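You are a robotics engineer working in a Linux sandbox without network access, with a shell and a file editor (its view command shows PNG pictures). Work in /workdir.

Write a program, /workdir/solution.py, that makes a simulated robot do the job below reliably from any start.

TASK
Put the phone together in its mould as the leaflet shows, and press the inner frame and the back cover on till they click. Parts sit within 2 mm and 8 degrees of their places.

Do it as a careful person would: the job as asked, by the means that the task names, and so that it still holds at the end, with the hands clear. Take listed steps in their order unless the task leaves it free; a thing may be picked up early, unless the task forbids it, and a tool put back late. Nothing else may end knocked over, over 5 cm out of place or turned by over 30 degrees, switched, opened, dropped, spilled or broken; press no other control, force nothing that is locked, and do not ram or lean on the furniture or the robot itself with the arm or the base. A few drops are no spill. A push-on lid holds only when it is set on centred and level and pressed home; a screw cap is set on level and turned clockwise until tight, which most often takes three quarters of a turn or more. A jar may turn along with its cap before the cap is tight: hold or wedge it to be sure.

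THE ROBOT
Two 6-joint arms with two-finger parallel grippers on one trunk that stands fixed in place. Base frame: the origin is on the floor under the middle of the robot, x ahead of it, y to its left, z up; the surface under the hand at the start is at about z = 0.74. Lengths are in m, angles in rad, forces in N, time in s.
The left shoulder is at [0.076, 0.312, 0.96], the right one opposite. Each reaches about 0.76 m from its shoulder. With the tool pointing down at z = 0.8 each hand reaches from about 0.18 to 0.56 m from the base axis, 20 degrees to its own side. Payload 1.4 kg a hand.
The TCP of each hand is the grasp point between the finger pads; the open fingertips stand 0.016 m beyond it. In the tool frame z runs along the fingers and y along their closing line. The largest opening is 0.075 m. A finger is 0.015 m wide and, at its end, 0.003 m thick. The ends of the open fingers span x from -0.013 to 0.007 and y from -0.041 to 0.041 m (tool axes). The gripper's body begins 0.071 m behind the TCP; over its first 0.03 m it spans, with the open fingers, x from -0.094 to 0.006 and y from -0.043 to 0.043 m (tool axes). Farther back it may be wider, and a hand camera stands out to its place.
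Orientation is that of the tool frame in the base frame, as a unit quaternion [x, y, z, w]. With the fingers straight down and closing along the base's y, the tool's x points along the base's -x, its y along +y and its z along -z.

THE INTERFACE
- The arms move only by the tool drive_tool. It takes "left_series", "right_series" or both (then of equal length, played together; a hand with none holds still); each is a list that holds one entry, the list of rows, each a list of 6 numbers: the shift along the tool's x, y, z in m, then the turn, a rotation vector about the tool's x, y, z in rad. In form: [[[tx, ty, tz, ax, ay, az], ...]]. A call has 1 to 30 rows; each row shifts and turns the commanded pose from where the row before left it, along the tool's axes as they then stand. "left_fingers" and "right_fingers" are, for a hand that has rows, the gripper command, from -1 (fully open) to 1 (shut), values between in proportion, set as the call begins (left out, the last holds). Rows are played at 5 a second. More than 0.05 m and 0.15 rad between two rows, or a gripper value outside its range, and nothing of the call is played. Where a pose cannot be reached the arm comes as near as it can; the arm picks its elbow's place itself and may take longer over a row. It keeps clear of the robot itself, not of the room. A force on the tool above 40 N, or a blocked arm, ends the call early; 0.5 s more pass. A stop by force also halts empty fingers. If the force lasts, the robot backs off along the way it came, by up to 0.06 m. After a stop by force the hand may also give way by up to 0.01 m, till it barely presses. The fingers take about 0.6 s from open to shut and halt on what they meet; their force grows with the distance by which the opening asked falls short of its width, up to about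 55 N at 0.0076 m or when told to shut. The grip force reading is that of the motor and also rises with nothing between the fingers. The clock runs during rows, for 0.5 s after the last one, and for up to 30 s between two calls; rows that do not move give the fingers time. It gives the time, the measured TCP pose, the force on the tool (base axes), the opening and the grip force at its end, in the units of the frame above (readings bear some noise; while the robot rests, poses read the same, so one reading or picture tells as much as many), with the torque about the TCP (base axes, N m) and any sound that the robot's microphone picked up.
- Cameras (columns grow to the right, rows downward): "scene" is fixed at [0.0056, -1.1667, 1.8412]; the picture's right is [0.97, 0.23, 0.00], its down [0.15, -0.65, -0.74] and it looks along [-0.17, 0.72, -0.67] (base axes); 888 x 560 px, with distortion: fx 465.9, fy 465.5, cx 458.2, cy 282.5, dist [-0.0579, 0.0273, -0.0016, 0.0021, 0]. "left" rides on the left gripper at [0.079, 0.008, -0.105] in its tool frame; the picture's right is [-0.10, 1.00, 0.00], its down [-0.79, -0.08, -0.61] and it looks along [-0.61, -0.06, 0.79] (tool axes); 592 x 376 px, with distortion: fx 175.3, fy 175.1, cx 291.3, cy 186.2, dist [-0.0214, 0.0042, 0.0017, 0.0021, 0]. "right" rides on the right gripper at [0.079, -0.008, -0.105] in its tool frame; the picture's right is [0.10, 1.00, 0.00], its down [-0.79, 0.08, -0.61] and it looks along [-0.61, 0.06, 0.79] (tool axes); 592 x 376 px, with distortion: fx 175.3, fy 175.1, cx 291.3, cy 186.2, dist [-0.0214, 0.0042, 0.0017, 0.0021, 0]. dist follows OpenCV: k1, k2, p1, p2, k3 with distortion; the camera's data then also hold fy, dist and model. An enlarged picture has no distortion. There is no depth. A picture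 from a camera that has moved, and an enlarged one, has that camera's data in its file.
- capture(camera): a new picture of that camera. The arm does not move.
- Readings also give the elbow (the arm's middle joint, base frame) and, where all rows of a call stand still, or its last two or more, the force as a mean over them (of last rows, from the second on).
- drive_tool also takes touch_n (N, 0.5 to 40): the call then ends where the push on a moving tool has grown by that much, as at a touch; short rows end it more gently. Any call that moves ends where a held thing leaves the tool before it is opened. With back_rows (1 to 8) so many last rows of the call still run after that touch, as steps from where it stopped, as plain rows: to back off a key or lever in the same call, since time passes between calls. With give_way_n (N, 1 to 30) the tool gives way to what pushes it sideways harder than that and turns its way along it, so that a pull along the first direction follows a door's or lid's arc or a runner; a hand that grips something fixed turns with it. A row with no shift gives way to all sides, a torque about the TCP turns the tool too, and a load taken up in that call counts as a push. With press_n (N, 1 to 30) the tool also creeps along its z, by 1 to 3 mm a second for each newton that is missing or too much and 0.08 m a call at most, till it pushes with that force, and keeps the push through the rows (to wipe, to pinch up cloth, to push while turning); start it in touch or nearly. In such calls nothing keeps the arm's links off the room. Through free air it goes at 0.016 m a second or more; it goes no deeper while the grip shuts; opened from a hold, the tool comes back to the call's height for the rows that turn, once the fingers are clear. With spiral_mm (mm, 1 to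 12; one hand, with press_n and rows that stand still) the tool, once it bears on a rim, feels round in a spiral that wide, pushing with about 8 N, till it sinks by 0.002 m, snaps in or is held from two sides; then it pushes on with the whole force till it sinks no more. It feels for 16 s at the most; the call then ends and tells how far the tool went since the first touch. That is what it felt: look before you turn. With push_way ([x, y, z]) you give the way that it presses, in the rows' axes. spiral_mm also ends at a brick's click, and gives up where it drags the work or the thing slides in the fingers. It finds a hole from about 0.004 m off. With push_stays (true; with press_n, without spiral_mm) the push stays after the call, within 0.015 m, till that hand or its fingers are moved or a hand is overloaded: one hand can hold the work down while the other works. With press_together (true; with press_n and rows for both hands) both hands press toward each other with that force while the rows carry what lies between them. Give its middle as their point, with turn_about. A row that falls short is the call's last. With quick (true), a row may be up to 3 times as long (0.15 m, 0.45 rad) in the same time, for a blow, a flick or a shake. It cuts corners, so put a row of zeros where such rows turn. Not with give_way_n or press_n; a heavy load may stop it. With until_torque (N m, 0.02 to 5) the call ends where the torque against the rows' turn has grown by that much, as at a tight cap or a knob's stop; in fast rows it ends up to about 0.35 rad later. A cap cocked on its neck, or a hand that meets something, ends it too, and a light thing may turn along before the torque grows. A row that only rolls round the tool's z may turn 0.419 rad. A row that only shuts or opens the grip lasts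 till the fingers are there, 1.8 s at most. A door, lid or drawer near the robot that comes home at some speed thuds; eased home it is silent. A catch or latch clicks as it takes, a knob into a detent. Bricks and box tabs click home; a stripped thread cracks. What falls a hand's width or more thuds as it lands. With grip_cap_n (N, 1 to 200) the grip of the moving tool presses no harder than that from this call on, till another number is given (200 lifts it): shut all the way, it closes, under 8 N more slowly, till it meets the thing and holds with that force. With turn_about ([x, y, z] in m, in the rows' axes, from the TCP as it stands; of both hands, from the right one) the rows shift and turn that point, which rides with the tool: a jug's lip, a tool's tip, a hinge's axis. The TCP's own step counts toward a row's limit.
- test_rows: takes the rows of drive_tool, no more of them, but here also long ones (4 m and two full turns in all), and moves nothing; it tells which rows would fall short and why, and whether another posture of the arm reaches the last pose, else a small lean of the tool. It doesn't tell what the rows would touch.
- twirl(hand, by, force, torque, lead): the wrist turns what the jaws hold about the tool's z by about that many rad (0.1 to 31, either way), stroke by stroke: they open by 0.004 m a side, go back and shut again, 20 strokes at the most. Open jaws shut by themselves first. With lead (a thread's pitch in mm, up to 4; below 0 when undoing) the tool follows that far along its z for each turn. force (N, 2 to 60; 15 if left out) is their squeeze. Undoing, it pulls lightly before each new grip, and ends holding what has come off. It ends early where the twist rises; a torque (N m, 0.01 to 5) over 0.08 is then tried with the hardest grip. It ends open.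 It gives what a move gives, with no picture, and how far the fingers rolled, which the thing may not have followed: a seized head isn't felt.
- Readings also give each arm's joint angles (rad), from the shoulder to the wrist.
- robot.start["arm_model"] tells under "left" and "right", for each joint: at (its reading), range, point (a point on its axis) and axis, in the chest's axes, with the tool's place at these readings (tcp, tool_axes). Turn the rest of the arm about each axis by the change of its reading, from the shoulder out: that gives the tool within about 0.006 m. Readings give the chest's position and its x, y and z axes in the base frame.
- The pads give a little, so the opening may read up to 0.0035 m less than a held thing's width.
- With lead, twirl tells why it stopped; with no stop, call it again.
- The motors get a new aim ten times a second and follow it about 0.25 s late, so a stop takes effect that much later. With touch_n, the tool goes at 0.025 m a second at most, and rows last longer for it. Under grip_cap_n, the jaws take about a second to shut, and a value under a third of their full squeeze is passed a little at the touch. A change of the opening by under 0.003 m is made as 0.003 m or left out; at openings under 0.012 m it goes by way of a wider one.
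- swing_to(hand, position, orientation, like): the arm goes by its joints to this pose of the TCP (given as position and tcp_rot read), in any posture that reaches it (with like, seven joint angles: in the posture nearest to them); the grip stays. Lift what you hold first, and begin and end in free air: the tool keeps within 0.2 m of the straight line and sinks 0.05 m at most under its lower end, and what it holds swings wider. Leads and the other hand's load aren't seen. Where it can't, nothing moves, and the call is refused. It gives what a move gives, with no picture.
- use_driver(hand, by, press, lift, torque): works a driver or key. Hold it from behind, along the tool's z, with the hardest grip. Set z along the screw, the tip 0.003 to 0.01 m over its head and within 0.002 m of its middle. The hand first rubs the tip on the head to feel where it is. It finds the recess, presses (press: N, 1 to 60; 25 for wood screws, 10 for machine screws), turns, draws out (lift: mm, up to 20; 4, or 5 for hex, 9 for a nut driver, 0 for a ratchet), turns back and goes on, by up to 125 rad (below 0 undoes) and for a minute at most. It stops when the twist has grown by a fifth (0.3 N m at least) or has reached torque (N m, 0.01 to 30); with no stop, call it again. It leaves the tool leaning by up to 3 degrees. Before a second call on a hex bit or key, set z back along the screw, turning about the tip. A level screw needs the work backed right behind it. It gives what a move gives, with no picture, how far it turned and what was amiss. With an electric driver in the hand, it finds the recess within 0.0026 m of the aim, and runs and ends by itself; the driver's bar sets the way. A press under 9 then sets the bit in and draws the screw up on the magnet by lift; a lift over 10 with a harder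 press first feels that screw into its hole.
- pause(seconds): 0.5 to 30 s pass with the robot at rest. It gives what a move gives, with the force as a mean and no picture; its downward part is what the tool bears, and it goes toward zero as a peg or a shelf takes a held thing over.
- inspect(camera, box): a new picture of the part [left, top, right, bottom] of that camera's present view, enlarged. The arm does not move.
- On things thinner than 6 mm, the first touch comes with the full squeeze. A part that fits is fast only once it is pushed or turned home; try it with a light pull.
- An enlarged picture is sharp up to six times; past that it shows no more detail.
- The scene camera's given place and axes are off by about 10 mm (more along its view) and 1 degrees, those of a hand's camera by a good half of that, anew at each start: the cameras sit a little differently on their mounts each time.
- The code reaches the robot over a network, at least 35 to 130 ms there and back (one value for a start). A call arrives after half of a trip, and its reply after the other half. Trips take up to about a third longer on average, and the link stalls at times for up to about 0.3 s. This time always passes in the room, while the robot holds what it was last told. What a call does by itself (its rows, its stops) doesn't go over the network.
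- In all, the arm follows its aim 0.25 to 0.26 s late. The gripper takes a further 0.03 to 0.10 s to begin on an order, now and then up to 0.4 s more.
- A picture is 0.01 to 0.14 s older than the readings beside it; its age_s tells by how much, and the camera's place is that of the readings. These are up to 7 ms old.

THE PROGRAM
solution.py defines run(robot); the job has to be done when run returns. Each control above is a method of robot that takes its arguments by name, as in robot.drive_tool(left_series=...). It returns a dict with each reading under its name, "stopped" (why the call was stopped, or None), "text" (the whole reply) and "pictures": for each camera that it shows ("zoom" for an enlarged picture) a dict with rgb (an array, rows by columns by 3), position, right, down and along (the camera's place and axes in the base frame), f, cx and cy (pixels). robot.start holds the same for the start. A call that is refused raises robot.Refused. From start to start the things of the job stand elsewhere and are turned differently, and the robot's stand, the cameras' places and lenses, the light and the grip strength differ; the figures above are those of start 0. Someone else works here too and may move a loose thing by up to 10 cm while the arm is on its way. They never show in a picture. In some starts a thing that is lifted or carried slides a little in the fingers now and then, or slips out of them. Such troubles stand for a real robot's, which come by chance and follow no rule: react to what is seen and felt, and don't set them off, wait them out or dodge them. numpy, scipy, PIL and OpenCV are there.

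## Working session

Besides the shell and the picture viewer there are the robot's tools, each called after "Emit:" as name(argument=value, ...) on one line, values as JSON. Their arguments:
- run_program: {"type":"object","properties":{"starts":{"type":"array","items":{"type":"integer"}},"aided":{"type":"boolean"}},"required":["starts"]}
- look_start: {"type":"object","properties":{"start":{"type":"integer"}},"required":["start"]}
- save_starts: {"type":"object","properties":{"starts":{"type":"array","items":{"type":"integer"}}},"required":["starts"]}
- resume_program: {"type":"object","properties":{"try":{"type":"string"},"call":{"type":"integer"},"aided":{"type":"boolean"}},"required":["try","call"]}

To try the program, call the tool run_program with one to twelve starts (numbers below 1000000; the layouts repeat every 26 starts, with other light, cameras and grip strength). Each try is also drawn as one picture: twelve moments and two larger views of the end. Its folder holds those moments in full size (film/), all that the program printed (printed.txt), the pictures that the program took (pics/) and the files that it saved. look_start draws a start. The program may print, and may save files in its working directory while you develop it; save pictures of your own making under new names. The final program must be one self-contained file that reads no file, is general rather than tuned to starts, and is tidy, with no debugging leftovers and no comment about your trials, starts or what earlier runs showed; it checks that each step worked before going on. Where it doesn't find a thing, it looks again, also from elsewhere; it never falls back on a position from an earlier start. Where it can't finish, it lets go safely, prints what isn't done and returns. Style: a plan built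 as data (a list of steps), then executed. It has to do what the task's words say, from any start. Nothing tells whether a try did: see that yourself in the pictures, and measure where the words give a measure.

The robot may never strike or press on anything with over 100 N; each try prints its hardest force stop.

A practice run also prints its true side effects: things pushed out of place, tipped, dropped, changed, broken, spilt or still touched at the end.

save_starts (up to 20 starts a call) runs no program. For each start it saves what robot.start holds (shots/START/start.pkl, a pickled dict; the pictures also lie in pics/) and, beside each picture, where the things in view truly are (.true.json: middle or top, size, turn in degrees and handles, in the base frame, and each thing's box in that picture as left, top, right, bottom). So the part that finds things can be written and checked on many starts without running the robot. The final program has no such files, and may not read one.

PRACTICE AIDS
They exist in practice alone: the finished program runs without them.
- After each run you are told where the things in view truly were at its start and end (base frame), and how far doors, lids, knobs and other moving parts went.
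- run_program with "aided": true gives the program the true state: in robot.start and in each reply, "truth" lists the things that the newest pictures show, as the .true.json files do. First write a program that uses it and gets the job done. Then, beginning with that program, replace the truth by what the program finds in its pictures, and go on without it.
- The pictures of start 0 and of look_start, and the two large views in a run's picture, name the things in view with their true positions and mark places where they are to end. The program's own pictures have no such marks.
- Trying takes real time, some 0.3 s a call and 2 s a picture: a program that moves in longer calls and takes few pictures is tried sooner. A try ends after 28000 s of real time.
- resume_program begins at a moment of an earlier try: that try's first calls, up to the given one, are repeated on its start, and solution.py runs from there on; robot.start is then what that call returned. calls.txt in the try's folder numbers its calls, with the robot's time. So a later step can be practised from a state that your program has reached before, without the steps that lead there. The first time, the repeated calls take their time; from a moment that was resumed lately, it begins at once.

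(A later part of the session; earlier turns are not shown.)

```bash
cd /workdir && cat src/90_dev.py; cat dev/build.py; cat dev/ed.py; cat exp/drop.py
```

```text
import pickle, time, traceback, copy, base64, zlib
np.set_printoptions(precision=2, suppress=True, linewidth=220)
D6 = np.array([1, 1, 1, 1 / DEG, 1 / DEG, 1 / DEG])
LOG, LOOKS, CALLS, FITS, BENCH, PENDING = [], [], [0], [None], [None], []


def show(w):
    if isinstance(w, (float, np.floating)):
        return "%.2f" % w
    if isinstance(w, np.ndarray) and w.shape == (6,):
        return "[" + " ".join("%.2f" % v for v in w * D6) + "]"
    if isinstance(w, (list, tuple)):
        return "(" + " ".join(show(v) for v in w) + ")"
    if isinstance(w, Part):
        return w.name
    return str(w)


def note(*words):
    LOG.append(" ".join(show(w) for w in words))
    with open("log.txt", "a") as f:
        f.write(LOG[-1] + "\n")


def around(cls, name):
    def deco(f):
        if hasattr(cls, name):
            inner = getattr(cls, name)
            setattr(cls, name, functools.wraps(inner)(lambda self, *a, **k: f(lambda: inner(self, *a, **k), self, *a, **k)))
    return deco


@around(Sight, "fit")
def _(call, self, model, *a, **k):
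    found = call()
    FITS[0] = (model, found, self.T.copy())
    return found


@around(Sight, "seek")
def _(call, self, model, *a, **k):
    found = call()
    FITS[0] = (model, found, self.T.copy())
    return found


@around(Bench, "__init__")
def _(call, self, robot):
    BENCH[0] = self
    call()


@around(Bench, "sight")
def _(call, self, *a):
    sight, arm = call(), self.active
    LOOKS.append(dict(T=sight.T.copy(), solids=sight.solids, pictures=[
        dict(f=p.f, cx=p.centre[0], cy=p.centre[1], png=cv2.imencode(".jpg", p.rgb.astype(np.uint8), [cv2.IMWRITE_JPEG_QUALITY, 96, cv2.IMWRITE_JPEG_SAMPLING_FACTOR, cv2.IMWRITE_JPEG_SAMPLING_FACTOR_444])[1]) for p in sight.pictures],
        mount=arm.mount, side=arm.side, opening=arm.opening, q=arm.q, held=self.held and self.held.name, in_hand=self.in_hand,
        fits=[], fitted=[p.name for p in self.fitted], loose={p.name: self.poses[p] for p in self.loose}, call=CALLS[0]))
    return sight


def keep_fit(name, ok=True):
    if FITS[0] and LOOKS:
        model, found, eye = FITS[0]
        LOOKS[-1]["fits"].append(dict(name=name, ok=ok, model={k: v.astype(np.float32) if v.dtype == float else v for k, v in vars(model).items()} if name not in ("mat", "mould") else None,
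                                      found=vars(found), eye=eye))


@around(Bench, "observe")
def _(call, self, sight, thing, model, *a, **k):
    FITS[0] = None
    ok = call()
    if FITS[0]:
        f = FITS[0][1]
        target = isinstance(thing, Part) and len(a) == 4
        if target or not isinstance(thing, Part):
            keep_fit(show(thing), ok)
            name = show(thing)[:3]
            if thing == "mat":
                name = "rul" if (model.cues == STROKE).all() else "mat" if (model.cues == COOL).all() else "all"
            elif thing == "mould" and not (model.cues == WARM).any():
                name = "cha"
            PENDING.append("%s%s %.2f/%d" % ("" if ok else "!", name, f.share, f.count) + (" " + show(twist(self.poses[thing] if ok else f.T)) if target else ""))
        else:
            PENDING.append("+" if ok else "-")
    return ok


@around(Bench, "look")
def _(call, self, *a, **k):
    arm = self.active
    before, mould = arm.tip, self.poses.get("mould")
    PENDING.clear()
    try:
        return call()
    finally:
        moved = np.linalg.norm((self.mould - mould)[:2, 3]) if mould is not None else 0
        if LOOKS:
            LOOKS[-1].update(tool=arm.tool, mould=self.poses.get("mould"))
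        note(f"  L{len(LOOKS) - 1}{arm.side[0]} t{NOW[0]:.0f} c{CALLS[0]} tip", arm.tip.round(1), "d", (arm.tip - before).round(1), " ".join(PENDING).replace("+ ", "+").replace("- ", "-"), "MOULD MOVED %.1f" % moved if moved > .4 else "")


@around(Bench, "acquire")
def _(call, self, arm):
    call()
    note("acquire", arm.side, twist(inv(camera_mount(arm.side)) @ arm.mount), twist(arm.errors.frame()), "c", CALLS[0])


@around(Bench, "spot_mould")
def _(call, self, *a):
    call()
    note("MOULD", self.mould_known, twist(self.mould) if self.mould_known else "")


@around(Bench, "candidates")
def _(call, self, part, *a):
    found = call()
    note("cand", part, [(f.share, *f.T[:3, 3], yaw_of(f.T) / DEG) for f in found[:3]])
    return found


@around(Hands, "choose_grip")
def _(call, self, part, goal):
    t = time.process_time()
    grip = call()
    lean = twist(inv(grip.spot) @ grip.tool @ DOWN) * D6
    elbows = [grip.arm.errors.posture(T @ grip.tool)[2] for T in (self.lying(part), goal)]
    note("PICK", part, grip.arm.side, "spot", twist(grip.spot), "roll/pitch", lean[3:5].round(0), "elbows", elbows, "cost", grip.cost, "cpu", time.process_time() - t, "c", CALLS[0])
    self.dev_grip = (part, grip)
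    return grip


@around(Arm, "fingers")
def _(call, self, opening):
    call()
    if abs(self.opening - opening) > 1:
        note("  FINGERS", opening, "got", self.opening, "c", CALLS[0])


@around(Arm, "grip")
def _(call, self, forces):
    b = BENCH[0]
    part, grip = b.dev_grip
    miss = twist(inv(b.lying(part) @ grip.spot) @ self.tool @ inv(grip.tool) @ grip.spot)
    before = self.tip
    call()
    note("  CLOSED at", miss, "opening", self.opening, "of", grip.width, "kick", (self.tip - before).round(1))


@around(Hands, "let_go")
def _(call, self, spare):
    note("  RELEASE", self.held, twist(inv(self.seat(self.held)) @ self.active.tool @ self.righted()), "spare", spare, "c", CALLS[0])
    before = self.active.tip
    call()
    LOG[-1] += ""
    note("     kick", (self.active.tip - before).round(1))


HOPS = []


@around(Arm, "hop")
def _(call, self, T):
    call()
    tips = pose((0, 0, TIP))
    HOPS.append((CALLS[0], self.side, self.q, self.posture(T), self.bias, (self.tool @ tips - T @ tips)[:3, 3]))


@around(Hands, "home_in")
def _(call, self, *a):
    n = len(HOPS)
    try:
        call()
    finally:
        e = np.array([h[-1] for h in HOPS[n:]]).reshape(-1, 3)
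        note("  HOPS", len(e), "first", e[:1].round(1).ravel(), "rms", np.sqrt((e[1:] ** 2).mean(0)).round(1) if len(e) > 1 else "", "bias", str((self.active.bias / DEG).round(1)))


@around(Arm, "push")
def _(call, self, *a):
    c = CALLS[0]
    call()
    note("  PUSH clicks", self.clicks, "calls", CALLS[0] - c, "tip", self.tip.round(1))


@around(Arm, "take_aim")
def _(call, self):
    note("  AIM", self.side, "c", CALLS[0])
    call()


@around(Hands, "view_of_held")
def _(call, self, sight):
    f = call()
    keep_fit("held")
    note("     held %.2f/%d" % (f.share, f.count), self.active.opening, twist(f.T), "to seat", twist(inv(self.seat(self.held)) @ self.active.tool @ self.in_hand))
    return f


@around(Hands, "see_held")
def _(call, self):
    before = self.in_hand
    call()
    if self.in_hand is not before:
        note("  SLID", twist(inv(before) @ self.in_hand))


@around(Hands, "pick")
def _(call, self, part, goal):
    call()
    grip = self.grip
    note("  IN HAND", twist(inv(grip.spot) @ inv(self.in_hand) @ inv(grip.tool) @ grip.spot))


@around(Hands, "offset")
def _(call, self, part):
    T = call()
    sd = np.sqrt(np.diag(self.belief.P[self.belief.slots[part], self.belief.slots[part]]))
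    note("  OFFSET", part, twist(T), "sd z", sd[2], "c", CALLS[0])
    return T


@around(Hands, "coax")
def _(call, self, part, offset):
    note("  COAX", part)
    call()


@around(Hands, "lay")
def _(call, self, part):
    save_state(self, part.name)
    return call()


@around(Hands, "press")
def _(call, self, part, opening):
    save_state(self, "press " + part.name)
    return call()


@around(Hands, "check")
def _(call, self, *parts):
    save_state(self, "check")
    CHECKING[0] = True
    try:
        return call()
    finally:
        CHECKING[0] = False


CHECKING = [False]


@around(Sight, "seek")
def _(call, self, model, T, *a, **k):
    found = call()
    part = next((p for p in PARTS if p.marks is model), None)
    if CHECKING[0] and part:
        note("     check", part, "%.2f/%d" % (found.share, found.count), twist(inv(T) @ found.T))
    return found


@around(Hands, "nudge")
def _(call, self, part, way):
    save_state(self, "nudge")
    return call()


@around(Hands, "take_off")
def _(call, self, part):
    save_state(self, "take off " + part.name)
    return call()


for step in FILLING + CLOSING + REOPENING:
    step.action = getattr(Hands, step.action.__name__)
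NOW = [0]


def trouble_init(self, text):
    Exception.__init__(self, text)
    note("TROUBLE", text, "c", CALLS[0])


Trouble.__init__ = trouble_init


class Counting:
    def __init__(self, robot):
        self.robot, self.start, self.Refused = robot, robot.start, robot.Refused

    def __getattr__(self, name):
        def call(**arguments):
            CALLS[0] += 1
            reply = getattr(self.robot, name)(**arguments)
            NOW[0] = reply.get("time_s", NOW[0])
            if reply.get("heard"):
                note("  HEARD", reply["heard"], "c", CALLS[0])
            return reply
        return call


def all_parts():
    return {p.name: p for p in INNER_PARTS + [FRAME, COVER]}


class Saver(pickle.Pickler):
    def persistent_id(self, x):
        if isinstance(x, Counting):
            return "robot"
        if isinstance(x, Part):
            return "part:" + x.name
        if isinstance(x, type) and globals().get(x.__name__) is x and x.__module__ == Part.__module__:
            return "class:" + x.__name__


def save_state(bench, tag=""):
    for arm in bench.arms:
        arm.lens = dict(arm.lens, rgb=np.zeros(arm.lens["rgb"].shape[:2] + (0,), np.uint8))
    with open(f"state_{CALLS[0]}.pkl", "wb") as f:
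        Saver(f, 2).dump(bench)
    note("STATE", tag, CALLS[0])


def load_state(robot, data, calls):
    import io

    class Loader(pickle.Unpickler):
        def persistent_load(self, x):
            return robot if x == "robot" else all_parts()[x[5:]] if x.startswith("part:") else globals()[x[6:]]
    CALLS[0] = calls
    BENCH[0] = Loader(io.BytesIO(zlib.decompress(base64.b64decode(data)))).load()
    b = BENCH[0]
    if not hasattr(b, "setbacks"):
        b.setbacks = 0
        b.stands = {p: flat(-(s[0, 3] - s[1, 3]) / 2 * s[0, 0] - (s[2, 3] - s[3, 3]) / 2 * s[2, 0], -(s[0, 3] - s[1, 3]) / 2 * s[0, 1] - (s[2, 3] - s[3, 3]) / 2 * s[2, 1], PEDESTAL, np.arctan2(s[0, 1], s[0, 0])) for p, s in b.stands.items()}
    if not hasattr(b, "stocked"):
        b.stocked = True
        b.mats.insert(0, next(a.errors.frame() for a in b.arms if a.sighted))
        for a in b.arms:
            a.calibrated = a.sighted
    return b


STATE, plain_run, EXPERIMENT = None, run, None


def run(robot):
    robot = Counting(robot)
    try:
        if STATE:
            EXPERIMENT(load_state(robot, *STATE))
        else:
            plain_run(robot)
    except Exception:
        note(traceback.format_exc())
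    finally:
        note("END calls", CALLS[0], "cpu", time.process_time())
        pickle.dump(LOOKS, open("looks.pkl", "wb"))
        pickle.dump(HOPS, open("hops.pkl", "wb"))
        print("\n".join(l[-200:] for l in LOG if l.startswith("Traceback")))
"""build.py [exp.py] [run call] : builds solution.py for development"""
import sys,glob,base64,zlib
a=sys.argv[1:]
s=''.join(open(f).read() for f in sorted(glob.glob('/workdir/src/*.py')))
if a and a[0].endswith('.py'): s+='\n\n'+open(a.pop(0)).read()
if a:
    d=open(glob.glob(f'/workdir/runs/{a[0]}*/state_{a[1]}.pkl')[0],'rb').read()
    s+=f'\nSTATE = ({base64.b64encode(zlib.compress(d))!r}, {a[1]})\n'
open('/workdir/solution.py','w').write(s)
compile(s,'solution.py','exec')
print(len(s))
def sub(f,a,b):
    f='/workdir/src/'+f if '/' not in f else f
    s=open(f).read();assert s.count(a)==1,(f,a,s.count(a));open(f,'w').write(s.replace(a,b))
def between(f,a,b,new):
    f='/workdir/src/'+f
    s=open(f).read();i=s.index(a);j=s.index(b,i) if b else len(s);open(f,'w').write(s[:i]+new+s[j:])
def tr(robot, keys):
    out = []
    for t in robot.capture(camera="scene").get("truth", []):
        if any(k in t["name"] for k in keys):
            out.append(f'{t["name"][-7:]} {t["centre"]} {t["yaw"]} t{t["tilt"]};')
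    return " ".join(out)


def EXPERIMENT(h):
    part = COVER if h.latched(FRAME) else FRAME
    part.hover = 12.8 - part.place[2]
    for k in range(8):
        try:
            if part in h.fitted:
                h.suppose(part, h.poses[part], 1, 0.5, 0.01, 0.01)
                h.fitted.remove(part)
                h.loose.add(part)
            if part not in h.loose and not h.held:
                h.find(part)
            if not h.held:
                h.pick(part, h.seat(part))
            h.place(part)
            rel = [l for l in LOG if "RELEASE" in l][-1]
            off = h.offset(part)
            print(k, h.active.side, "w", h.grip.width, rel[rel.index("["):rel.index("]") + 1], "->", show(twist(off)), tr(h.robot, ("battery", part.name[-5:])))
        except Trouble as t:
            print("trouble", t)
            h.recover(0)
    h.park()
```

```bash
cd /workdir && cat runs/077_start332/printed.txt | cut -c1-250; grep -n -B8 -A2 TROUBLE runs/077_start332/log.txt | cut -c1-220
```

```text
trouble the right arm was stopped: stopped in row 1 (right hand): the held thing left the tool; the commanded pose is now the measured one
1 right w 36 [0.10 0.71 5.30 0.13 0.04 0.05] -> [-0.05 1.16 1.37 -0.74 0.05 -0.25] battery [0.494, 0.043, 0.758] -90.0 t0; k cover [0.494, 0.035, 0.764] -90.0 t0;
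trouble the right arm was stopped: stopped in row 5 (right hand): the held thing left the tool; the commanded pose is now the measured one
3 right w 36 [0.07 0.68 5.93 -0.26 0.12 -0.15] -> [0.40 0.05 1.19 -0.53 0.05 -0.46] battery [0.493, 0.043, 0.758] -90.0 t0; k cover [0.492, 0.035, 0.764] -90.0 t0;
4 right w 36 [-0.07 -0.01 4.53 0.07 0.13 0.11] -> [0.22 0.78 1.30 -0.54 0.03 -0.07] battery [0.493, 0.043, 0.758] -90.0 t0; k cover [0.493, 0.035, 0.764] -90.0 t0;
trouble the right arm was stopped: stopped in row 5 (right hand): the held thing left the tool; the commanded pose is now the measured one
6 right w 36 [0.29 -0.64 5.23 -0.27 -0.03 0.05] -> [0.38 0.43 1.24 -0.52 -0.02 0.01] battery [0.493, 0.043, 0.758] -90.0 t0; k cover [0.493, 0.035, 0.764] -90.0 t0;
7 right w 36 [0.53 0.53 5.73 -0.04 -0.12 -0.06] -> [0.24 0.49 1.28 -0.55 -0.01 -0.15] battery [0.493, 0.043, 0.758] -90.0 t0; k cover [0.493, 0.035, 0.764] -90.0 t0;

1-PICK back cover right spot [53.50 17.50 1.70 0.00 0.00 90.00] roll/pitch [ -0. -27.] elbows (0.88 1.20) cost 19.90 cpu 0.53 c 552
2-  L0r t853 c558 tip [199.5 105.1  21.6] d [-0.9  0.5  3. ] all 0.81/141 mat 1.00/165 mou 0.84/27 bac 0.79/203 [147.93 84.65 -3.20 0.00 0.00 0.19] MOULD MOVED 0.4
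3-  AIM right c 559
4-  L1r t859 c563 tip [200.6 105.3   4.8] d [-0.7 -0.4 -0. ] all 0.96/115 mat 1.00/105 mou 1.00/16 !bac 0.53/150 [148.05 84.80 -3.51 -0.01 0.02 0.14] bac 0.69/173 [147.79 85.37 -3.20 0.00 0.00 -0.34] 
5-  L2r t863 c566 tip [201.5 105.2   1.9] d [-0.5  0.1  0.5] all 0.97/111 mat 1.00/102 mou 1.00/13 !bac 0.71/178 [147.89 85.45 -3.54 -0.05 0.06 -0.37] bac 0.69/174 [147.71 85.28 -3.20 0.00 0.00 -0.36] 
6-  HOPS 2 first [-0.  -0.3 -0.8] rms [0.6 1.  0.2] bias [-0.  -0.  -0.1 -0.  -0.2 -0.1]
7-  AIM right c 568
8:TROUBLE the right arm was stopped: stopped in row 1 (right hand): the held thing left the tool; the commanded pose is now the measured one c 569
9-  L3r t876 c578 tip [177.4   4.1 146.6] d [ 0.8 -0.3 -2.2] all 0.81/554 mat 0.94/366 mou 0.92/266 rul 1.00/61 
10-cand back cover ((0.88 161.13 90.69 -4.18 -8.64) (0.45 17.79 0.32 -8.19 180.00) (0.35 146.13 94.55 -6.28 -8.82))
--
39-  L16r t946 c633 tip [54.2  1.5 18. ] d [-0.3  0.1  0.2] mou 0.86/218 bac 0.97/245 [-0.18 -18.76 8.70 -0.55 0.08 -0.36] 
40-  L17r t950 c636 tip [54.2  1.4 13. ] d [0.7 0.4 0. ] mou 0.84/213 bac 0.96/241 [-0.18 -18.76 8.70 -0.55 0.08 -0.36] 
41-  HOPS 2 first [ 1.  -0.3  0.6] rms [0.1 0.6 0.3] bias [-0.   0.1 -0.1 -0.1 -0.1 -0. ]
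42-  CLOSED at [-0.26 -0.73 -0.25 -0.11 0.18 -0.18] opening 34.80 of 36 kick [-0.6  0.8  0.7]
43-  L18r t954 c640 tip [53.7  2.1 13.6] d [ 0.1 -0.1 -0.1] mou 0.70/207 bac 0.96/222 [0.08 -18.88 8.61 -0.52 0.16 -0.41] 
44-     held 0.96/224 34.80 [-0.08 0.00 0.14 -0.02 -0.05 -0.01] to seat [0.19 1.20 1.11 -0.52 0.16 -0.26]
45-  IN HAND [0.55 0.05 0.79 -0.15 -0.43 -0.11]
46-  AIM right c 641
47:TROUBLE the right arm was stopped: stopped in row 5 (right hand): the held thing left the tool; the commanded pose is now the measured one c 642
48-  RELEASE back cover [2.21 -5.00 7.29 -0.98 -0.53 0.07] spare 4.00 c 642
49-     kick [ 0.3  0.1 -0.2]
--
107-  L42r t1076 c748 tip [55.4  1.1 17.4] d [0.2 0.5 0.5] mou 0.85/217 bac 0.95/240 [0.33 -19.03 8.71 -0.53 0.07 -0.07] 
108-  L43r t1083 c752 tip [53.9  1.7 13.4] d [-0.2 -0.4 -0.2] mou 0.85/216 bac 0.96/242 [0.32 -19.04 8.70 -0.53 0.06 -0.07] 
109-  HOPS 3 first [ 1.4 -1.  -0.4] rms [0.3 0.4 0.6] bias [ 0.   0.  -0.1 -0.1 -0.1 -0. ]
110-  CLOSED at [0.01 -0.09 0.19 -0.02 -0.06 -0.04] opening 34.80 of 36 kick [-0.6 -0.9 -0.2]
111-  L44r t1086 c756 tip [53.9  1.4 13.7] d [0.5 0.6 0.5] mou 0.83/226 bac 0.95/222 [0.37 -19.11 8.76 -0.50 0.03 -0.12] 
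112-     held 0.95/220 34.80 [-0.09 0.00 0.15 -0.02 -0.05 -0.01] to seat [0.25 0.90 1.26 -0.50 0.03 -0.07]
113-  IN HAND [-0.16 0.06 0.62 -0.10 -0.53 0.01]
114-  AIM right c 757
115:TROUBLE the right arm was stopped: stopped in row 5 (right hand): the held thing left the tool; the commanded pose is now the measured one c 758
116-  RELEASE back cover [-0.38 -1.03 10.81 -0.06 0.07 0.13] spare 4.00 c 758
117-     kick [ 0.3  0.1 -0.1]
```

```bash
cd /workdir && grep -h -A6 "CLOSED" runs/069_start335/log.txt | head -30 | cut -c1-220; echo; for r in runs/06[569]*; do grep -H -B1 -A4 "of 30\|of 39\|of 24\|of 28" $r/log.txt | grep "CLOSED\|IN HAND\|TROUBLE" | cut -c6-150; done | head -150
```

```text
065_start216/log.txt:  CLOSED at [-1.46 0.34 0.02 0.04 0.25 0.00] opening 29.00 of 30 kick [-0.2  0.1  0.1]
065_start216/log.txt-  IN HAND [-1.59 -0.10 -0.67 -2.07 0.29 0.19]
065_start216/log.txt:  CLOSED at [-1.80 0.44 -0.16 0.25 0.40 -0.13] opening 23.10 of 24 kick [ 0.1 -0.4 -0.7]
065_start216/log.txt-  IN HAND [-2.08 -0.47 -1.60 -3.76 0.86 1.13]
065_start220/log.txt:  CLOSED at [-0.23 0.80 0.48 0.16 0.12 0.02] opening 29.10 of 30 kick [0.5 1.2 0.4]
065_start220/log.txt-  IN HAND [-0.21 -0.08 0.57 -1.09 -0.33 -0.27]
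065_start220/log.txt:  CLOSED at [-0.12 0.73 0.19 -0.03 0.19 0.13] opening 23.00 of 24 kick [ 0.6  1.1 -0.2]
065_start220/log.txt-  IN HAND [0.46 0.43 0.09 -4.60 1.04 -0.67]
065_start222/log.txt:  CLOSED at [0.34 0.19 -0.33 -0.01 -0.06 0.03] opening 38.10 of 39 kick [-0.4 -0.3 -0.1]
065_start222/log.txt-  IN HAND [0.39 -0.01 -0.70 -1.04 0.55 0.14]
065_start222/log.txt:  CLOSED at [-0.38 -0.26 0.08 0.24 0.02 0.01] opening 23.20 of 24 kick [0.4 1.1 0.2]
065_start222/log.txt-  IN HAND [-0.03 0.43 -0.10 -2.58 1.36 -0.78]
065_start224/log.txt:  CLOSED at [-0.48 -0.01 -0.07 -0.16 0.14 0.11] opening 29.00 of 30 kick [ 0.4 -0.2 -0.5]
065_start224/log.txt-  IN HAND [-0.79 0.01 -0.75 1.03 0.31 0.30]
065_start224/log.txt:  CLOSED at [0.13 -0.24 0.06 0.03 -0.14 0.07] opening 23.00 of 24 kick [ 0.4 -0.1  0. ]
065_start224/log.txt-  IN HAND [0.17 0.36 -0.06 -1.63 0.98 -0.61]
065_start225/log.txt:  CLOSED at [0.40 0.00 0.33 -0.04 -0.30 -0.11] opening 29.10 of 30 kick [0.  0.3 0.1]
065_start225/log.txt-  IN HAND [0.27 -0.14 -0.19 -2.19 0.15 0.13]
065_start225/log.txt:  CLOSED at [0.35 -0.57 -0.02 0.10 0.00 -0.13] opening 23.20 of 24 kick [-0.3 -1.1 -1.4]
065_start225/log.txt-  IN HAND [-0.54 0.84 -1.36 1.30 1.16 -2.26]
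065_start226/log.txt:  CLOSED at [0.14 -0.28 0.21 -0.15 -0.05 0.01] opening 28.90 of 30 kick [ 0.2 -0.2  0. ]
065_start226/log.txt-  IN HAND [0.14 -0.01 -0.34 2.32 0.30 -0.12]
065_start226/log.txt:  CLOSED at [-0.18 0.05 -0.16 -0.04 0.30 -0.14] opening 26.90 of 28 kick [ 0.3  0.7 -0.3]
065_start226/log.txt-  IN HAND [-0.51 0.31 -1.10 -4.59 1.94 -0.13]
065_start227/log.txt:  CLOSED at [-0.04 -0.68 -0.51 0.02 0.06 -0.17] opening 28.90 of 30 kick [-0.4  0.4  0.2]
065_start227/log.txt-  IN HAND [-0.29 0.09 -1.08 3.33 0.47 -0.43]
065_start227/log.txt:  CLOSED at [-0.29 -0.75 -0.41 -0.21 -0.14 0.18] opening 26.60 of 28 kick [ 0.6 -0.8 -0.1]
065_start227/log.txt-  IN HAND [-0.96 -0.27 -1.29 4.20 1.81 -0.61]
065_start228/log.txt:  CLOSED at [0.78 -0.56 0.11 -0.07 -0.02 -0.06] opening 29.00 of 30 kick [ 0.6 -0.5 -0.1]
065_start228/log.txt-  IN HAND [0.13 0.03 -0.82 3.74 0.52 -0.07]
065_start228/log.txt:  CLOSED at [-0.50 0.25 0.16 0.10 0.09 -0.03] opening 22.90 of 24 kick [ 0.1 -0.   0. ]
065_start228/log.txt-  IN HAND [-1.21 0.37 0.24 -6.00 1.95 -0.67]
065_start231/log.txt:  CLOSED at [0.09 0.24 0.05 -0.33 0.12 0.20] opening 28.90 of 30 kick [ 0.3 -0.1 -0.3]
065_start231/log.txt-  IN HAND [-0.09 -0.16 -0.55 -2.64 0.31 -0.13]
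065_start231/log.txt:  CLOSED at [0.02 -0.97 0.12 -0.09 0.15 -0.30] opening 23.10 of 24 kick [ 0.2  0.2 -0.1]
065_start231/log.txt-  IN HAND [0.06 -0.26 -0.10 0.01 0.67 -0.56]
065_start232/log.txt:  CLOSED at [0.38 0.02 -0.23 -0.07 -0.11 -0.05] opening 38.10 of 39 kick [-0.5 -0.1  0.2]
065_start232/log.txt-  IN HAND [0.22 -0.03 -0.55 -1.00 0.63 0.21]
065_start232/log.txt:  CLOSED at [-0.27 0.28 -0.49 -0.02 -0.03 -0.19] opening 23.10 of 24 kick [-0.1 -0.  -0. ]
065_start232/log.txt-  IN HAND [-0.52 -0.27 -0.79 -4.49 1.86 0.26]
066_start261/log.txt:  CLOSED at [-0.07 0.37 -0.37 0.05 -0.10 0.18] opening 29.10 of 30 kick [ 0.9 -0.7 -0.1]
066_start261/log.txt-  IN HAND [-1.04 -0.08 -0.84 -0.73 0.28 0.40]
066_start261/log.txt:  CLOSED at [0.20 0.26 0.13 -0.07 0.15 -0.12] opening 22.70 of 24 kick [ 0.3 -0.5 -0.3]
066_start261/log.txt-  IN HAND [-0.24 -0.61 -0.97 -6.15 0.96 0.70]
066_start262/log.txt:  CLOSED at [-0.94 -0.09 -0.19 0.00 -0.01 0.10] opening 29.00 of 30 kick [ 0.1  0.3 -0.1]
066_start262/log.txt-  IN HAND [-1.01 -0.01 -0.43 1.33 0.22 -0.02]
066_start262/log.txt:  CLOSED at [-0.24 0.18 0.26 0.20 0.19 0.03] opening 23.10 of 24 kick [-0.2 -0.2 -0.2]
066_start262/log.txt-  IN HAND [-0.20 -0.35 -0.13 -2.96 0.90 0.83]
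066_start265/log.txt:  CLOSED at [0.18 -0.07 -0.56 -0.04 -0.05 -0.20] opening 29.00 of 30 kick [ 0.1 -0.3  0.1]
066_start265/log.txt-  IN HAND [0.08 0.01 -0.91 1.12 0.03 -0.21]
066_start265/log.txt:  CLOSED at [-0.25 -0.57 -0.44 0.02 -0.03 0.25] opening 23.20 of 24 kick [ 0.3 -0.3 -0.1]
066_start265/log.txt-  IN HAND [-0.38 0.86 -1.14 1.64 0.81 -2.25]
066_start267/log.txt:  CLOSED at [-1.62 0.35 0.16 0.06 0.23 -0.08] opening 28.90 of 30 kick [-0.2 -0.5 -0. ]
066_start267/log.txt-  IN HAND [-1.76 -0.10 -0.21 0.36 0.84 -0.41]
066_start267/log.txt:  CLOSED at [-0.95 0.27 -0.38 -0.01 -0.04 0.18] opening 23.10 of 24 kick [ 0.1  0.5 -0.5]
066_start267/log.txt-  IN HAND [-0.40 -0.57 -0.85 -3.50 0.80 1.63]
066_start270/log.txt:  CLOSED at [-0.06 -0.44 -0.05 -0.21 -0.29 0.09] opening 29.00 of 30 kick [ 0.2  0.1 -0.2]
066_start270/log.txt-  IN HAND [-0.25 0.05 -0.29 1.73 -0.11 0.01]
066_start270/log.txt:  CLOSED at [-0.33 -0.51 0.16 -0.03 0.04 -0.07] opening 23.20 of 24 kick [ 0.  -0.2 -0.4]
066_start270/log.txt-  IN HAND [-0.55 0.84 -0.59 1.97 1.04 -2.67]
066_start271/log.txt:  CLOSED at [0.52 0.38 -0.15 -0.03 -0.04 -0.09] opening 29.00 of 30 kick [-0.1 -0.1 -0.2]
066_start271/log.txt-  IN HAND [0.45 -0.16 -0.83 -2.38 0.44 -0.01]
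066_start271/log.txt:  CLOSED at [0.62 -0.15 -0.06 0.09 -0.07 0.08] opening 23.20 of 24 kick [ 0.1 -0.1 -0.1]
066_start271/log.txt-  IN HAND [0.56 0.62 -0.12 -0.37 1.04 -1.68]
066_start273/log.txt:  CLOSED at [0.97 -0.90 -0.20 -0.15 -0.17 -0.20] opening 29.00 of 30 kick [-0.4 -0.2 -0.3]
066_start273/log.txt-  IN HAND [0.89 -0.04 -0.54 1.80 0.10 -0.27]
066_start273/log.txt:  CLOSED at [-0.48 1.08 -0.35 0.23 0.07 -0.04] opening 23.00 of 24 kick [ 0.3  0.7 -0.3]
066_start273/log.txt-  IN HAND [-0.32 0.90 -0.85 2.69 0.97 -1.82]
066_start278/log.txt:  CLOSED at [0.64 -0.38 0.02 0.05 -0.18 0.13] opening 29.10 of 30 kick [ 0.3 -0.1  0.2]
066_start278/log.txt-  IN HAND [0.39 0.05 -0.74 3.61 0.12 -0.16]
066_start278/log.txt:  CLOSED at [-0.01 -1.00 -0.35 -0.32 0.18 0.09] opening 27.00 of 28 kick [ 0.1  0.2 -0.1]
066_start278/log.txt-  IN HAND [0.08 -0.06 -0.93 1.12 1.08 0.28]
066_start279/log.txt:  CLOSED at [0.01 -0.52 0.11 0.04 0.16 -0.01] opening 28.80 of 30 kick [-0.2 -0.9 -1.2]
066_start279/log.txt-TROUBLE the fingers have a poor hold on the logic board c 48
066_start279/log.txt:  CLOSED at [0.69 -0.31 -0.42 0.17 -0.10 0.04] opening 29.10 of 30 kick [ 0.2  0.1 -0.5]
066_start279/log.txt-  IN HAND [0.55 -0.07 -1.08 0.22 -0.04 -0.49]
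066_start279/log.txt:  CLOSED at [-0.58 -0.06 -0.15 -0.03 0.30 0.20] opening 27.00 of 28 kick [ 0.4  0.1 -0.9]
066_start279/log.txt-  IN HAND [-0.59 -0.09 -1.33 -1.52 1.16 0.36]
066_start281/log.txt:  CLOSED at [-0.36 -1.12 0.53 -0.08 -0.12 -0.13] opening 29.00 of 30 kick [ 0.1 -0.1 -0. ]
066_start281/log.txt-  IN HAND [-0.44 0.04 -0.17 3.28 0.23 -0.15]
066_start281/log.txt:  CLOSED at [-1.10 -0.20 -0.37 0.05 0.12 -0.23] opening 23.30 of 24 kick [ 1.   0.6 -0.3]
066_start281/log.txt-  IN HAND [-0.72 -0.06 -0.64 2.24 0.94 -0.27]
066_start282/log.txt:  CLOSED at [0.38 0.03 0.12 -0.00 -0.18 0.13] opening 29.00 of 30 kick [-0.8  0.  -0.1]
066_start282/log.txt-  IN HAND [0.45 -0.10 -0.31 -1.26 -0.09 0.07]
066_start282/log.txt:  CLOSED at [0.49 -0.37 -0.34 0.15 -0.07 -0.03] opening 23.00 of 24 kick [ 0.3 -0.  -0. ]
066_start282/log.txt-  IN HAND [0.35 0.86 -0.99 2.71 1.24 -2.33]
066_start285/log.txt:  CLOSED at [1.22 -0.65 -0.17 -0.16 -0.02 -0.03] opening 28.90 of 30 kick [-0.3 -1.4 -0.9]
066_start285/log.txt-  IN HAND [-0.27 0.04 -1.36 2.51 0.39 -0.42]
066_start285/log.txt:  CLOSED at [0.56 -0.32 -0.47 0.13 -0.08 0.34] opening 22.90 of 24 kick [-1.2  0.4 -0.3]
066_start285/log.txt-  IN HAND [0.23 0.31 -0.87 2.88 1.07 -1.23]
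069_start313/log.txt:  CLOSED at [-0.17 0.52 -0.02 -0.00 -0.16 0.09] opening 28.90 of 30 kick [-0.2  0.4  0.2]
069_start313/log.txt-  IN HAND [-0.24 -0.21 -0.69 -3.17 0.35 0.16]
069_start313/log.txt:  CLOSED at [-0.80 -0.14 -0.01 0.14 0.03 0.01] opening 23.10 of 24 kick [-0.8  0.1 -0.1]
069_start313/log.txt-  IN HAND [-0.76 0.53 0.42 -1.79 1.20 -1.32]
069_start315/log.txt:  CLOSED at [0.41 -0.41 -0.17 0.03 0.06 0.08] opening 29.00 of 30 kick [-0.1  0.3  0. ]
069_start315/log.txt-  IN HAND [0.17 0.02 -0.55 2.18 0.04 -0.19]
069_start315/log.txt:  CLOSED at [-0.82 -0.20 -0.29 -0.00 0.14 -0.02] opening 23.20 of 24 kick [ 0.7 -0.4  0.1]
069_start315/log.txt-  IN HAND [-0.82 0.42 -0.92 -3.57 0.92 -0.89]
069_start318/log.txt:  CLOSED at [0.06 0.31 -0.03 0.18 -0.11 0.12] opening 28.80 of 30 kick [-1.2 -0.2 -2.9]
069_start318/log.txt-TROUBLE the fingers have a poor hold on the logic board c 55
069_start318/log.txt:  CLOSED at [-0.85 -0.40 -0.47 0.08 -0.07 -0.04] opening 29.00 of 30 kick [1.  0.5 1. ]
069_start318/log.txt-  IN HAND [-0.10 -0.08 0.34 1.10 0.13 0.03]
069_start318/log.txt:  CLOSED at [-0.27 0.09 -0.53 0.21 -0.04 0.19] opening 23.10 of 24 kick [ 0.3  0.1 -0.2]
069_start318/log.txt-  IN HAND [-0.18 0.37 -0.42 -3.35 1.23 -1.05]
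069_start321/log.txt:  CLOSED at [0.68 -0.11 0.30 -0.07 -0.10 -0.16] opening 37.90 of 39 kick [-0.8  0.4  0.1]
069_start321/log.txt-  IN HAND [0.56 -0.06 -0.25 -1.99 0.53 0.10]
069_start321/log.txt:  CLOSED at [1.48 -0.15 0.39 0.14 -0.30 0.20] opening 23.20 of 24 kick [0.7 0.  0.2]
069_start321/log.txt-  IN HAND [1.60 0.48 -0.09 3.31 0.93 -1.57]
069_start324/log.txt:  CLOSED at [0.36 -0.32 0.01 0.02 -0.05 0.27] opening 29.00 of 30 kick [ 0.4 -0.8 -0.1]
069_start324/log.txt-  IN HAND [0.35 -0.03 -0.46 2.03 0.07 -0.11]
069_start324/log.txt:  CLOSED at [-0.13 -0.46 -0.09 -0.19 0.02 -0.29] opening 23.10 of 24 kick [-0.1  0.  -0. ]
069_start324/log.txt-  IN HAND [-0.21 0.02 -0.75 3.49 0.62 -1.09]
069_start326/log.txt:  CLOSED at [-0.05 -0.28 -0.33 -0.05 -0.03 -0.19] opening 38.00 of 39 kick [-0.8  0.4 -0. ]
069_start326/log.txt-  IN HAND [-0.23 -0.05 -0.79 -1.07 0.75 0.15]
069_start326/log.txt:  CLOSED at [-0.04 -0.06 0.45 0.02 0.01 0.07] opening 23.20 of 24 kick [0.6 0.8 0.2]
069_start326/log.txt-  IN HAND [0.28 0.62 0.45 2.25 1.22 -1.80]
069_start327/log.txt:  CLOSED at [-0.69 -0.73 0.23 -0.38 0.10 -0.05] opening 28.80 of 30 kick [-0.7  0.2  0.1]
069_start327/log.txt-  IN HAND [-0.61 -0.00 -0.25 2.23 0.47 -0.02]
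069_start327/log.txt:  CLOSED at [0.12 -0.55 0.14 0.07 0.02 -0.03] opening 22.90 of 24 kick [0.7 1.  0.4]
069_start327/log.txt-  IN HAND [0.64 0.35 0.17 -2.80 1.27 -0.42]
069_start328/log.txt:  CLOSED at [-0.39 -0.64 0.26 -0.11 0.04 -0.15] opening 29.00 of 30 kick [-0.6  0.4 -0.3]
069_start328/log.txt-  IN HAND [-0.42 -0.03 -0.26 2.88 0.37 -0.31]
069_start328/log.txt:  CLOSED at [0.03 0.47 0.03 0.24 0.00 -0.00] opening 23.10 of 24 kick [0.2 0.4 0.1]
069_start328/log.txt-  IN HAND [0.02 0.37 0.04 0.70 1.33 -1.58]
069_start330/log.txt:  CLOSED at [-1.10 -0.95 0.03 -0.29 0.02 -0.14] opening 28.80 of 30 kick [ 0.7 -0.6 -0. ]
069_start330/log.txt-  IN HAND [-1.33 0.09 -0.82 4.94 0.42 -0.28]
069_start330/log.txt:  CLOSED at [-1.32 -0.10 -0.56 0.00 -0.14 0.13] opening 26.70 of 28 kick [-0.4  0.   0.2]
069_start330/log.txt-  IN HAND [-0.94 -0.09 -1.21 -4.30 1.12 0.30]
069_start331/log.txt:  CLOSED at [0.38 -0.65 0.31 -0.05 -0.29 0.11] opening 29.00 of 30 kick [-0.9 -0.7 -0.4]
069_start331/log.txt-  IN HAND [-0.63 0.00 -0.12 2.15 0.32 -0.02]
069_start331/log.txt:  CLOSED at [0.59 0.78 0.44 0.14 0.02 -0.26] opening 26.70 of 28 kick [ 0.6 -0.3 -0.2]
069_start331/log.txt-  IN HAND [0.33 0.16 -0.38 -4.95 1.73 -0.43]
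069_start332/log.txt:  CLOSED at [-0.13 -0.05 0.19 -0.10 0.14 -0.06] opening 28.90 of 30 kick [-0.8 -1.7 -1.6]
069_start332/log.txt-  IN HAND [-0.67 -0.12 -1.21 -0.68 0.52 -0.05]
069_start332/log.txt:  CLOSED at [0.44 -0.20 0.31 0.12 0.00 0.10] opening 23.30 of 24 kick [ 0.2 -0.  -0.1]
069_start332/log.txt-  IN HAND [0.41 0.61 0.22 0.34 1.24 -1.67]
```

```bash
cd /workdir && grep -n -A14 "PICK logic" runs/069_start335/log.txt | head -40 | cut -c1-220; sed -n 45,60p runs/069_start335/calls.txt | cut -c1-200; ls exp; ls runs/069_start335 | head -30
```

```text
20:PICK logic board left spot [0.00 0.00 -0.35 0.00 0.00 90.00] roll/pitch [ 0. -0.] elbows (1.25 1.57) cost 6.38 cpu 0.61 c 28
21-  L3l t57 c32 tip [150.9 -73.5  22.5] d [1.3 1.8 0.4] all 0.87/458 mat 1.00/153 mou 0.93/204 +++rul 1.00/59 log 0.99/199 [149.79 -74.76 -3.20 0.00 0.00 3.03] 
22-  AIM left c 33
23-  L4l t63 c37 tip [148.9 -75.7  -0.7] d [-0.  -0.7 -0.5] all 0.90/446 mat 1.00/133 mou 0.87/179 +++rul 1.00/54 log 0.92/183 [149.76 -74.79 -3.20 0.00 0.00 3.05] 
24-  L5l t69 c41 tip [149.4 -75.6  -3. ] d [-0.   0.1  0.1] all 0.91/446 mat 1.00/130 mou 0.88/178 +++rul 1.00/53 log 0.92/183 [149.76 -74.77 -3.20 0.00 0.00 3.07] 
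25-  HOPS 3 first [-0.9 -0.2 -0.7] rms [0.6 0.7 0.5] bias [-0.   0.  -0.  -0.1 -0.1 -0.1]
26-  AIM left c 43
27-TROUBLE the left arm was stopped: stopped in row 1 (left hand): the held thing left the tool; the commanded pose is now the measured one c 44
28-STATE logic board 46
29-  L6l t83 c53 tip [124.  -89.3 151.1] d [ 0.3 -0.2 -0.4] all 0.91/698 mat 1.00/253 mou 0.95/192 +++++-+rul 1.00/44 
30-cand logic board ((0.38 42.73 6.26 6.51 -0.04) (0.32 166.86 -72.72 -6.18 -179.29) (0.31 41.61 -60.14 9.37 -89.97))
31-  L7l t89 c59 tip [-18.2 -26.3 149.2] d [ 0.6 -1.6  0. ] all 0.85/980 mat 0.85/290 mou 0.98/307 +++++++++rul 1.00/64 
32-  L8l t92 c65 tip [-147.9  -29.2  151.9] d [ 1.   0.7 -0.2] all 0.80/810 mat 0.87/352 mou 0.94/292 ++++-+rul 1.00/89 
33-  L9l t97 c71 tip [106.9 -23.4 150.1] d [-1.9  1.4  0.7] all 0.86/696 mat 1.00/260 mou 0.95/177 +++++-+rul 1.00/37 
34-cand logic board ((0.45 16.17 79.59 -15.89 -86.98) (0.41 19.78 76.91 -9.56 -87.87) (0.39 165.00 -73.20 -3.69 -177.57))
45 75.6 s drive_tool
46 78.0 s drive_tool
47 81.4 s drive_tool
48 82.6 s drive_tool
49 82.7 s inspect
50 82.8 s inspect
51 82.9 s inspect
52 83.0 s inspect
53 83.0 s inspect
54 88.7 s drive_tool
55 88.8 s inspect
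56 88.9 s inspect
57 89.0 s inspect
58 89.1 s inspect
59 89.2 s inspect
60 92.3 s drive_tool
cont.py
drop.py
drop2.py
e1.py
e2.py
e3.py
e4.py
e5.py
e6.py
fault.py
jolt.py
kick.py
pop.py
pop2.py
rest.py
squeeze.py
touch.py
truth.py
calls.txt
film
film.png
hops.pkl
log.txt
looks.pkl
pics
printed.txt
solution.py
state_107.pkl
state_167.pkl
state_227.pkl
state_28.pkl
state_290.pkl
state_353.pkl
state_413.pkl
state_46.pkl
state_473.pkl
```

```bash
cd /workdir && grep -c . /dev/null; for r in runs/06[569]*; do grep -H "TROUBLE\|COAX\|SLID" $r/log.txt | cut -c6-170; done | head -120
```

```text
0
065_start220/log.txt:  COAX charging board
065_start220/log.txt:  COAX battery
065_start220/log.txt:  COAX back cover
065_start220/log.txt:  COAX back cover
065_start220/log.txt:TROUBLE the back cover does not lie in its place c 639
065_start224/log.txt:TROUBLE the things on the mat are not where they were c 496
065_start224/log.txt:TROUBLE the battery was not found c 496
065_start224/log.txt:TROUBLE the fingers have a poor hold on the battery c 537
065_start225/log.txt:TROUBLE the fingers have a poor hold on the inner frame c 527
065_start226/log.txt:TROUBLE the fingers did not shut on the selfie camera c 304
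065_start226/log.txt:TROUBLE the fingers have a poor hold on the inner frame c 631
065_start226/log.txt:  SLID [-0.05 1.56 0.06 -0.62 0.25 -0.13]
065_start226/log.txt:  COAX back cover
065_start227/log.txt:TROUBLE the small camera is not where it was c 221
065_start227/log.txt:TROUBLE there is no way to take the back cover c 542
065_start227/log.txt:TROUBLE there is no way to take the back cover c 555
065_start227/log.txt:TROUBLE there is no way to take the back cover c 567
065_start227/log.txt:TROUBLE there is no way to take the back cover c 579
065_start227/log.txt:TROUBLE there is no way to take the back cover c 591
065_start227/log.txt:TROUBLE there is no way to take the back cover c 603
065_start227/log.txt:TROUBLE there is no way to take the back cover c 615
065_start227/log.txt:TROUBLE there is no way to take the back cover c 627
065_start227/log.txt:TROUBLE there is no way to take the back cover c 639
065_start228/log.txt:  COAX motor
065_start228/log.txt:TROUBLE the fingers have a poor hold on the inner frame c 563
065_start228/log.txt:  SLID [-0.05 1.17 -0.40 -0.70 0.08 -0.13]
065_start232/log.txt:  SLID [4.08 -0.40 -2.51 0.03 0.48 -0.04]
065_start232/log.txt:  SLID [3.78 -0.36 -2.21 0.05 0.73 -0.03]
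065_start232/log.txt:  SLID [-3.47 0.34 2.22 -0.06 -0.83 0.03]
065_start232/log.txt:  SLID [3.64 -0.31 -1.65 0.11 1.54 -0.06]
065_start232/log.txt:  SLID [-8.83 0.81 4.63 -0.16 -2.39 0.11]
065_start232/log.txt:  SLID [1.48 -0.14 -0.76 0.03 0.44 -0.03]
065_start232/log.txt:TROUBLE the mould is not where it was c 495
065_start232/log.txt:  SLID [0.04 0.04 -0.85 0.03 -0.18 -0.01]
066_start261/log.txt:TROUBLE the mould is not where it was c 127
066_start261/log.txt:TROUBLE the things on the mat are not where they were c 134
066_start261/log.txt:  COAX charging board
066_start262/log.txt:TROUBLE the back cover is not where it was c 536
066_start265/log.txt:TROUBLE the fingers have a poor hold on the battery c 470
066_start265/log.txt:TROUBLE the fingers have a poor hold on the battery c 515
066_start267/log.txt:  SLID [-0.01 0.03 -0.97 -0.01 -0.80 -0.01]
066_start267/log.txt:  SLID [-0.04 0.03 -1.34 0.00 0.32 -0.00]
066_start270/log.txt:  COAX selfie camera
066_start273/log.txt:  SLID [0.45 0.02 -0.71 0.01 -0.05 0.00]
066_start273/log.txt:  COAX selfie camera
066_start278/log.txt:  COAX charging board
066_start278/log.txt:  SLID [0.03 0.20 -1.21 0.13 -0.01 -0.00]
066_start278/log.txt:  COAX selfie camera
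066_start278/log.txt:TROUBLE the things on the mat are not where they were c 421
066_start278/log.txt:  COAX back cover
066_start279/log.txt:TROUBLE the fingers have a poor hold on the logic board c 48
066_start279/log.txt:TROUBLE the small camera is not where it was c 326
066_start279/log.txt:  COAX earpiece
066_start279/log.txt:  COAX earpiece
066_start279/log.txt:TROUBLE the earpiece does not lie in its place c 435
066_start279/log.txt:TROUBLE there is no way to take the earpiece c 435
066_start279/log.txt:  COAX selfie camera
066_start281/log.txt:  COAX selfie camera
066_start281/log.txt:  COAX inner frame
066_start281/log.txt:  COAX inner frame
066_start281/log.txt:TROUBLE the inner frame does not lie in its place c 574
066_start282/log.txt:TROUBLE the things on the mat are not where they were c 407
066_start285/log.txt:  COAX charging board
066_start285/log.txt:TROUBLE the inner frame is not where it was c 596
069_start313/log.txt:  SLID [-0.12 0.06 -1.72 0.01 0.43 -0.15]
069_start313/log.txt:TROUBLE the fingers have a poor hold on the back cover c 581
069_start315/log.txt:  SLID [-0.05 -0.58 0.66 2.35 -0.04 0.15]
069_start315/log.txt:  COAX earpiece
069_start318/log.txt:TROUBLE the fingers have a poor hold on the logic board c 55
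069_start318/log.txt:TROUBLE the small camera is not where it was c 281
069_start318/log.txt:TROUBLE the left arm was stopped: stopped in row 2 (left hand): the held thing left the tool; the commanded pose is now the measured one c 514
069_start318/log.txt:  SLID [-0.11 0.93 0.34 -1.03 0.32 -0.23]
069_start318/log.txt:  COAX back cover
069_start321/log.txt:  COAX charging board
069_start321/log.txt:  COAX selfie camera
069_start321/log.txt:  SLID [-0.18 1.23 -0.21 -0.14 0.26 -0.34]
069_start327/log.txt:TROUBLE the left arm was stopped: stopped in row 1 (left hand): the held thing left the tool; the commanded pose is now the measured one c 103
069_start330/log.txt:  COAX selfie camera
069_start330/log.txt:TROUBLE the fingers did not shut on the back cover c 695
069_start330/log.txt:  COAX back cover
069_start331/log.txt:  COAX loudspeaker
069_start331/log.txt:  COAX back cover
069_start332/log.txt:  COAX selfie camera
069_start332/log.txt:  SLID [-0.06 1.20 -0.42 -0.13 0.11 -0.15]
069_start332/log.txt:  COAX back cover
069_start335/log.txt:TROUBLE the left arm was stopped: stopped in row 1 (left hand): the held thing left the tool; the commanded pose is now the measured one c 44
069_start335/log.txt:TROUBLE the logic board was not found c 107
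069_start335/log.txt:TROUBLE the logic board was not found c 167
069_start335/log.txt:TROUBLE the logic board was not found c 227
069_start335/log.txt:TROUBLE the logic board is not where it was c 254
069_start335/log.txt:TROUBLE the logic board was not found c 290
069_start335/log.txt:TROUBLE the logic board is not where it was c 299
069_start335/log.txt:TROUBLE the logic board was not found c 353
069_start335/log.txt:TROUBLE the logic board was not found c 413
069_start335/log.txt:TROUBLE the logic board was not found c 473
069_start335/log.txt:TROUBLE the logic board was not found c 533
```

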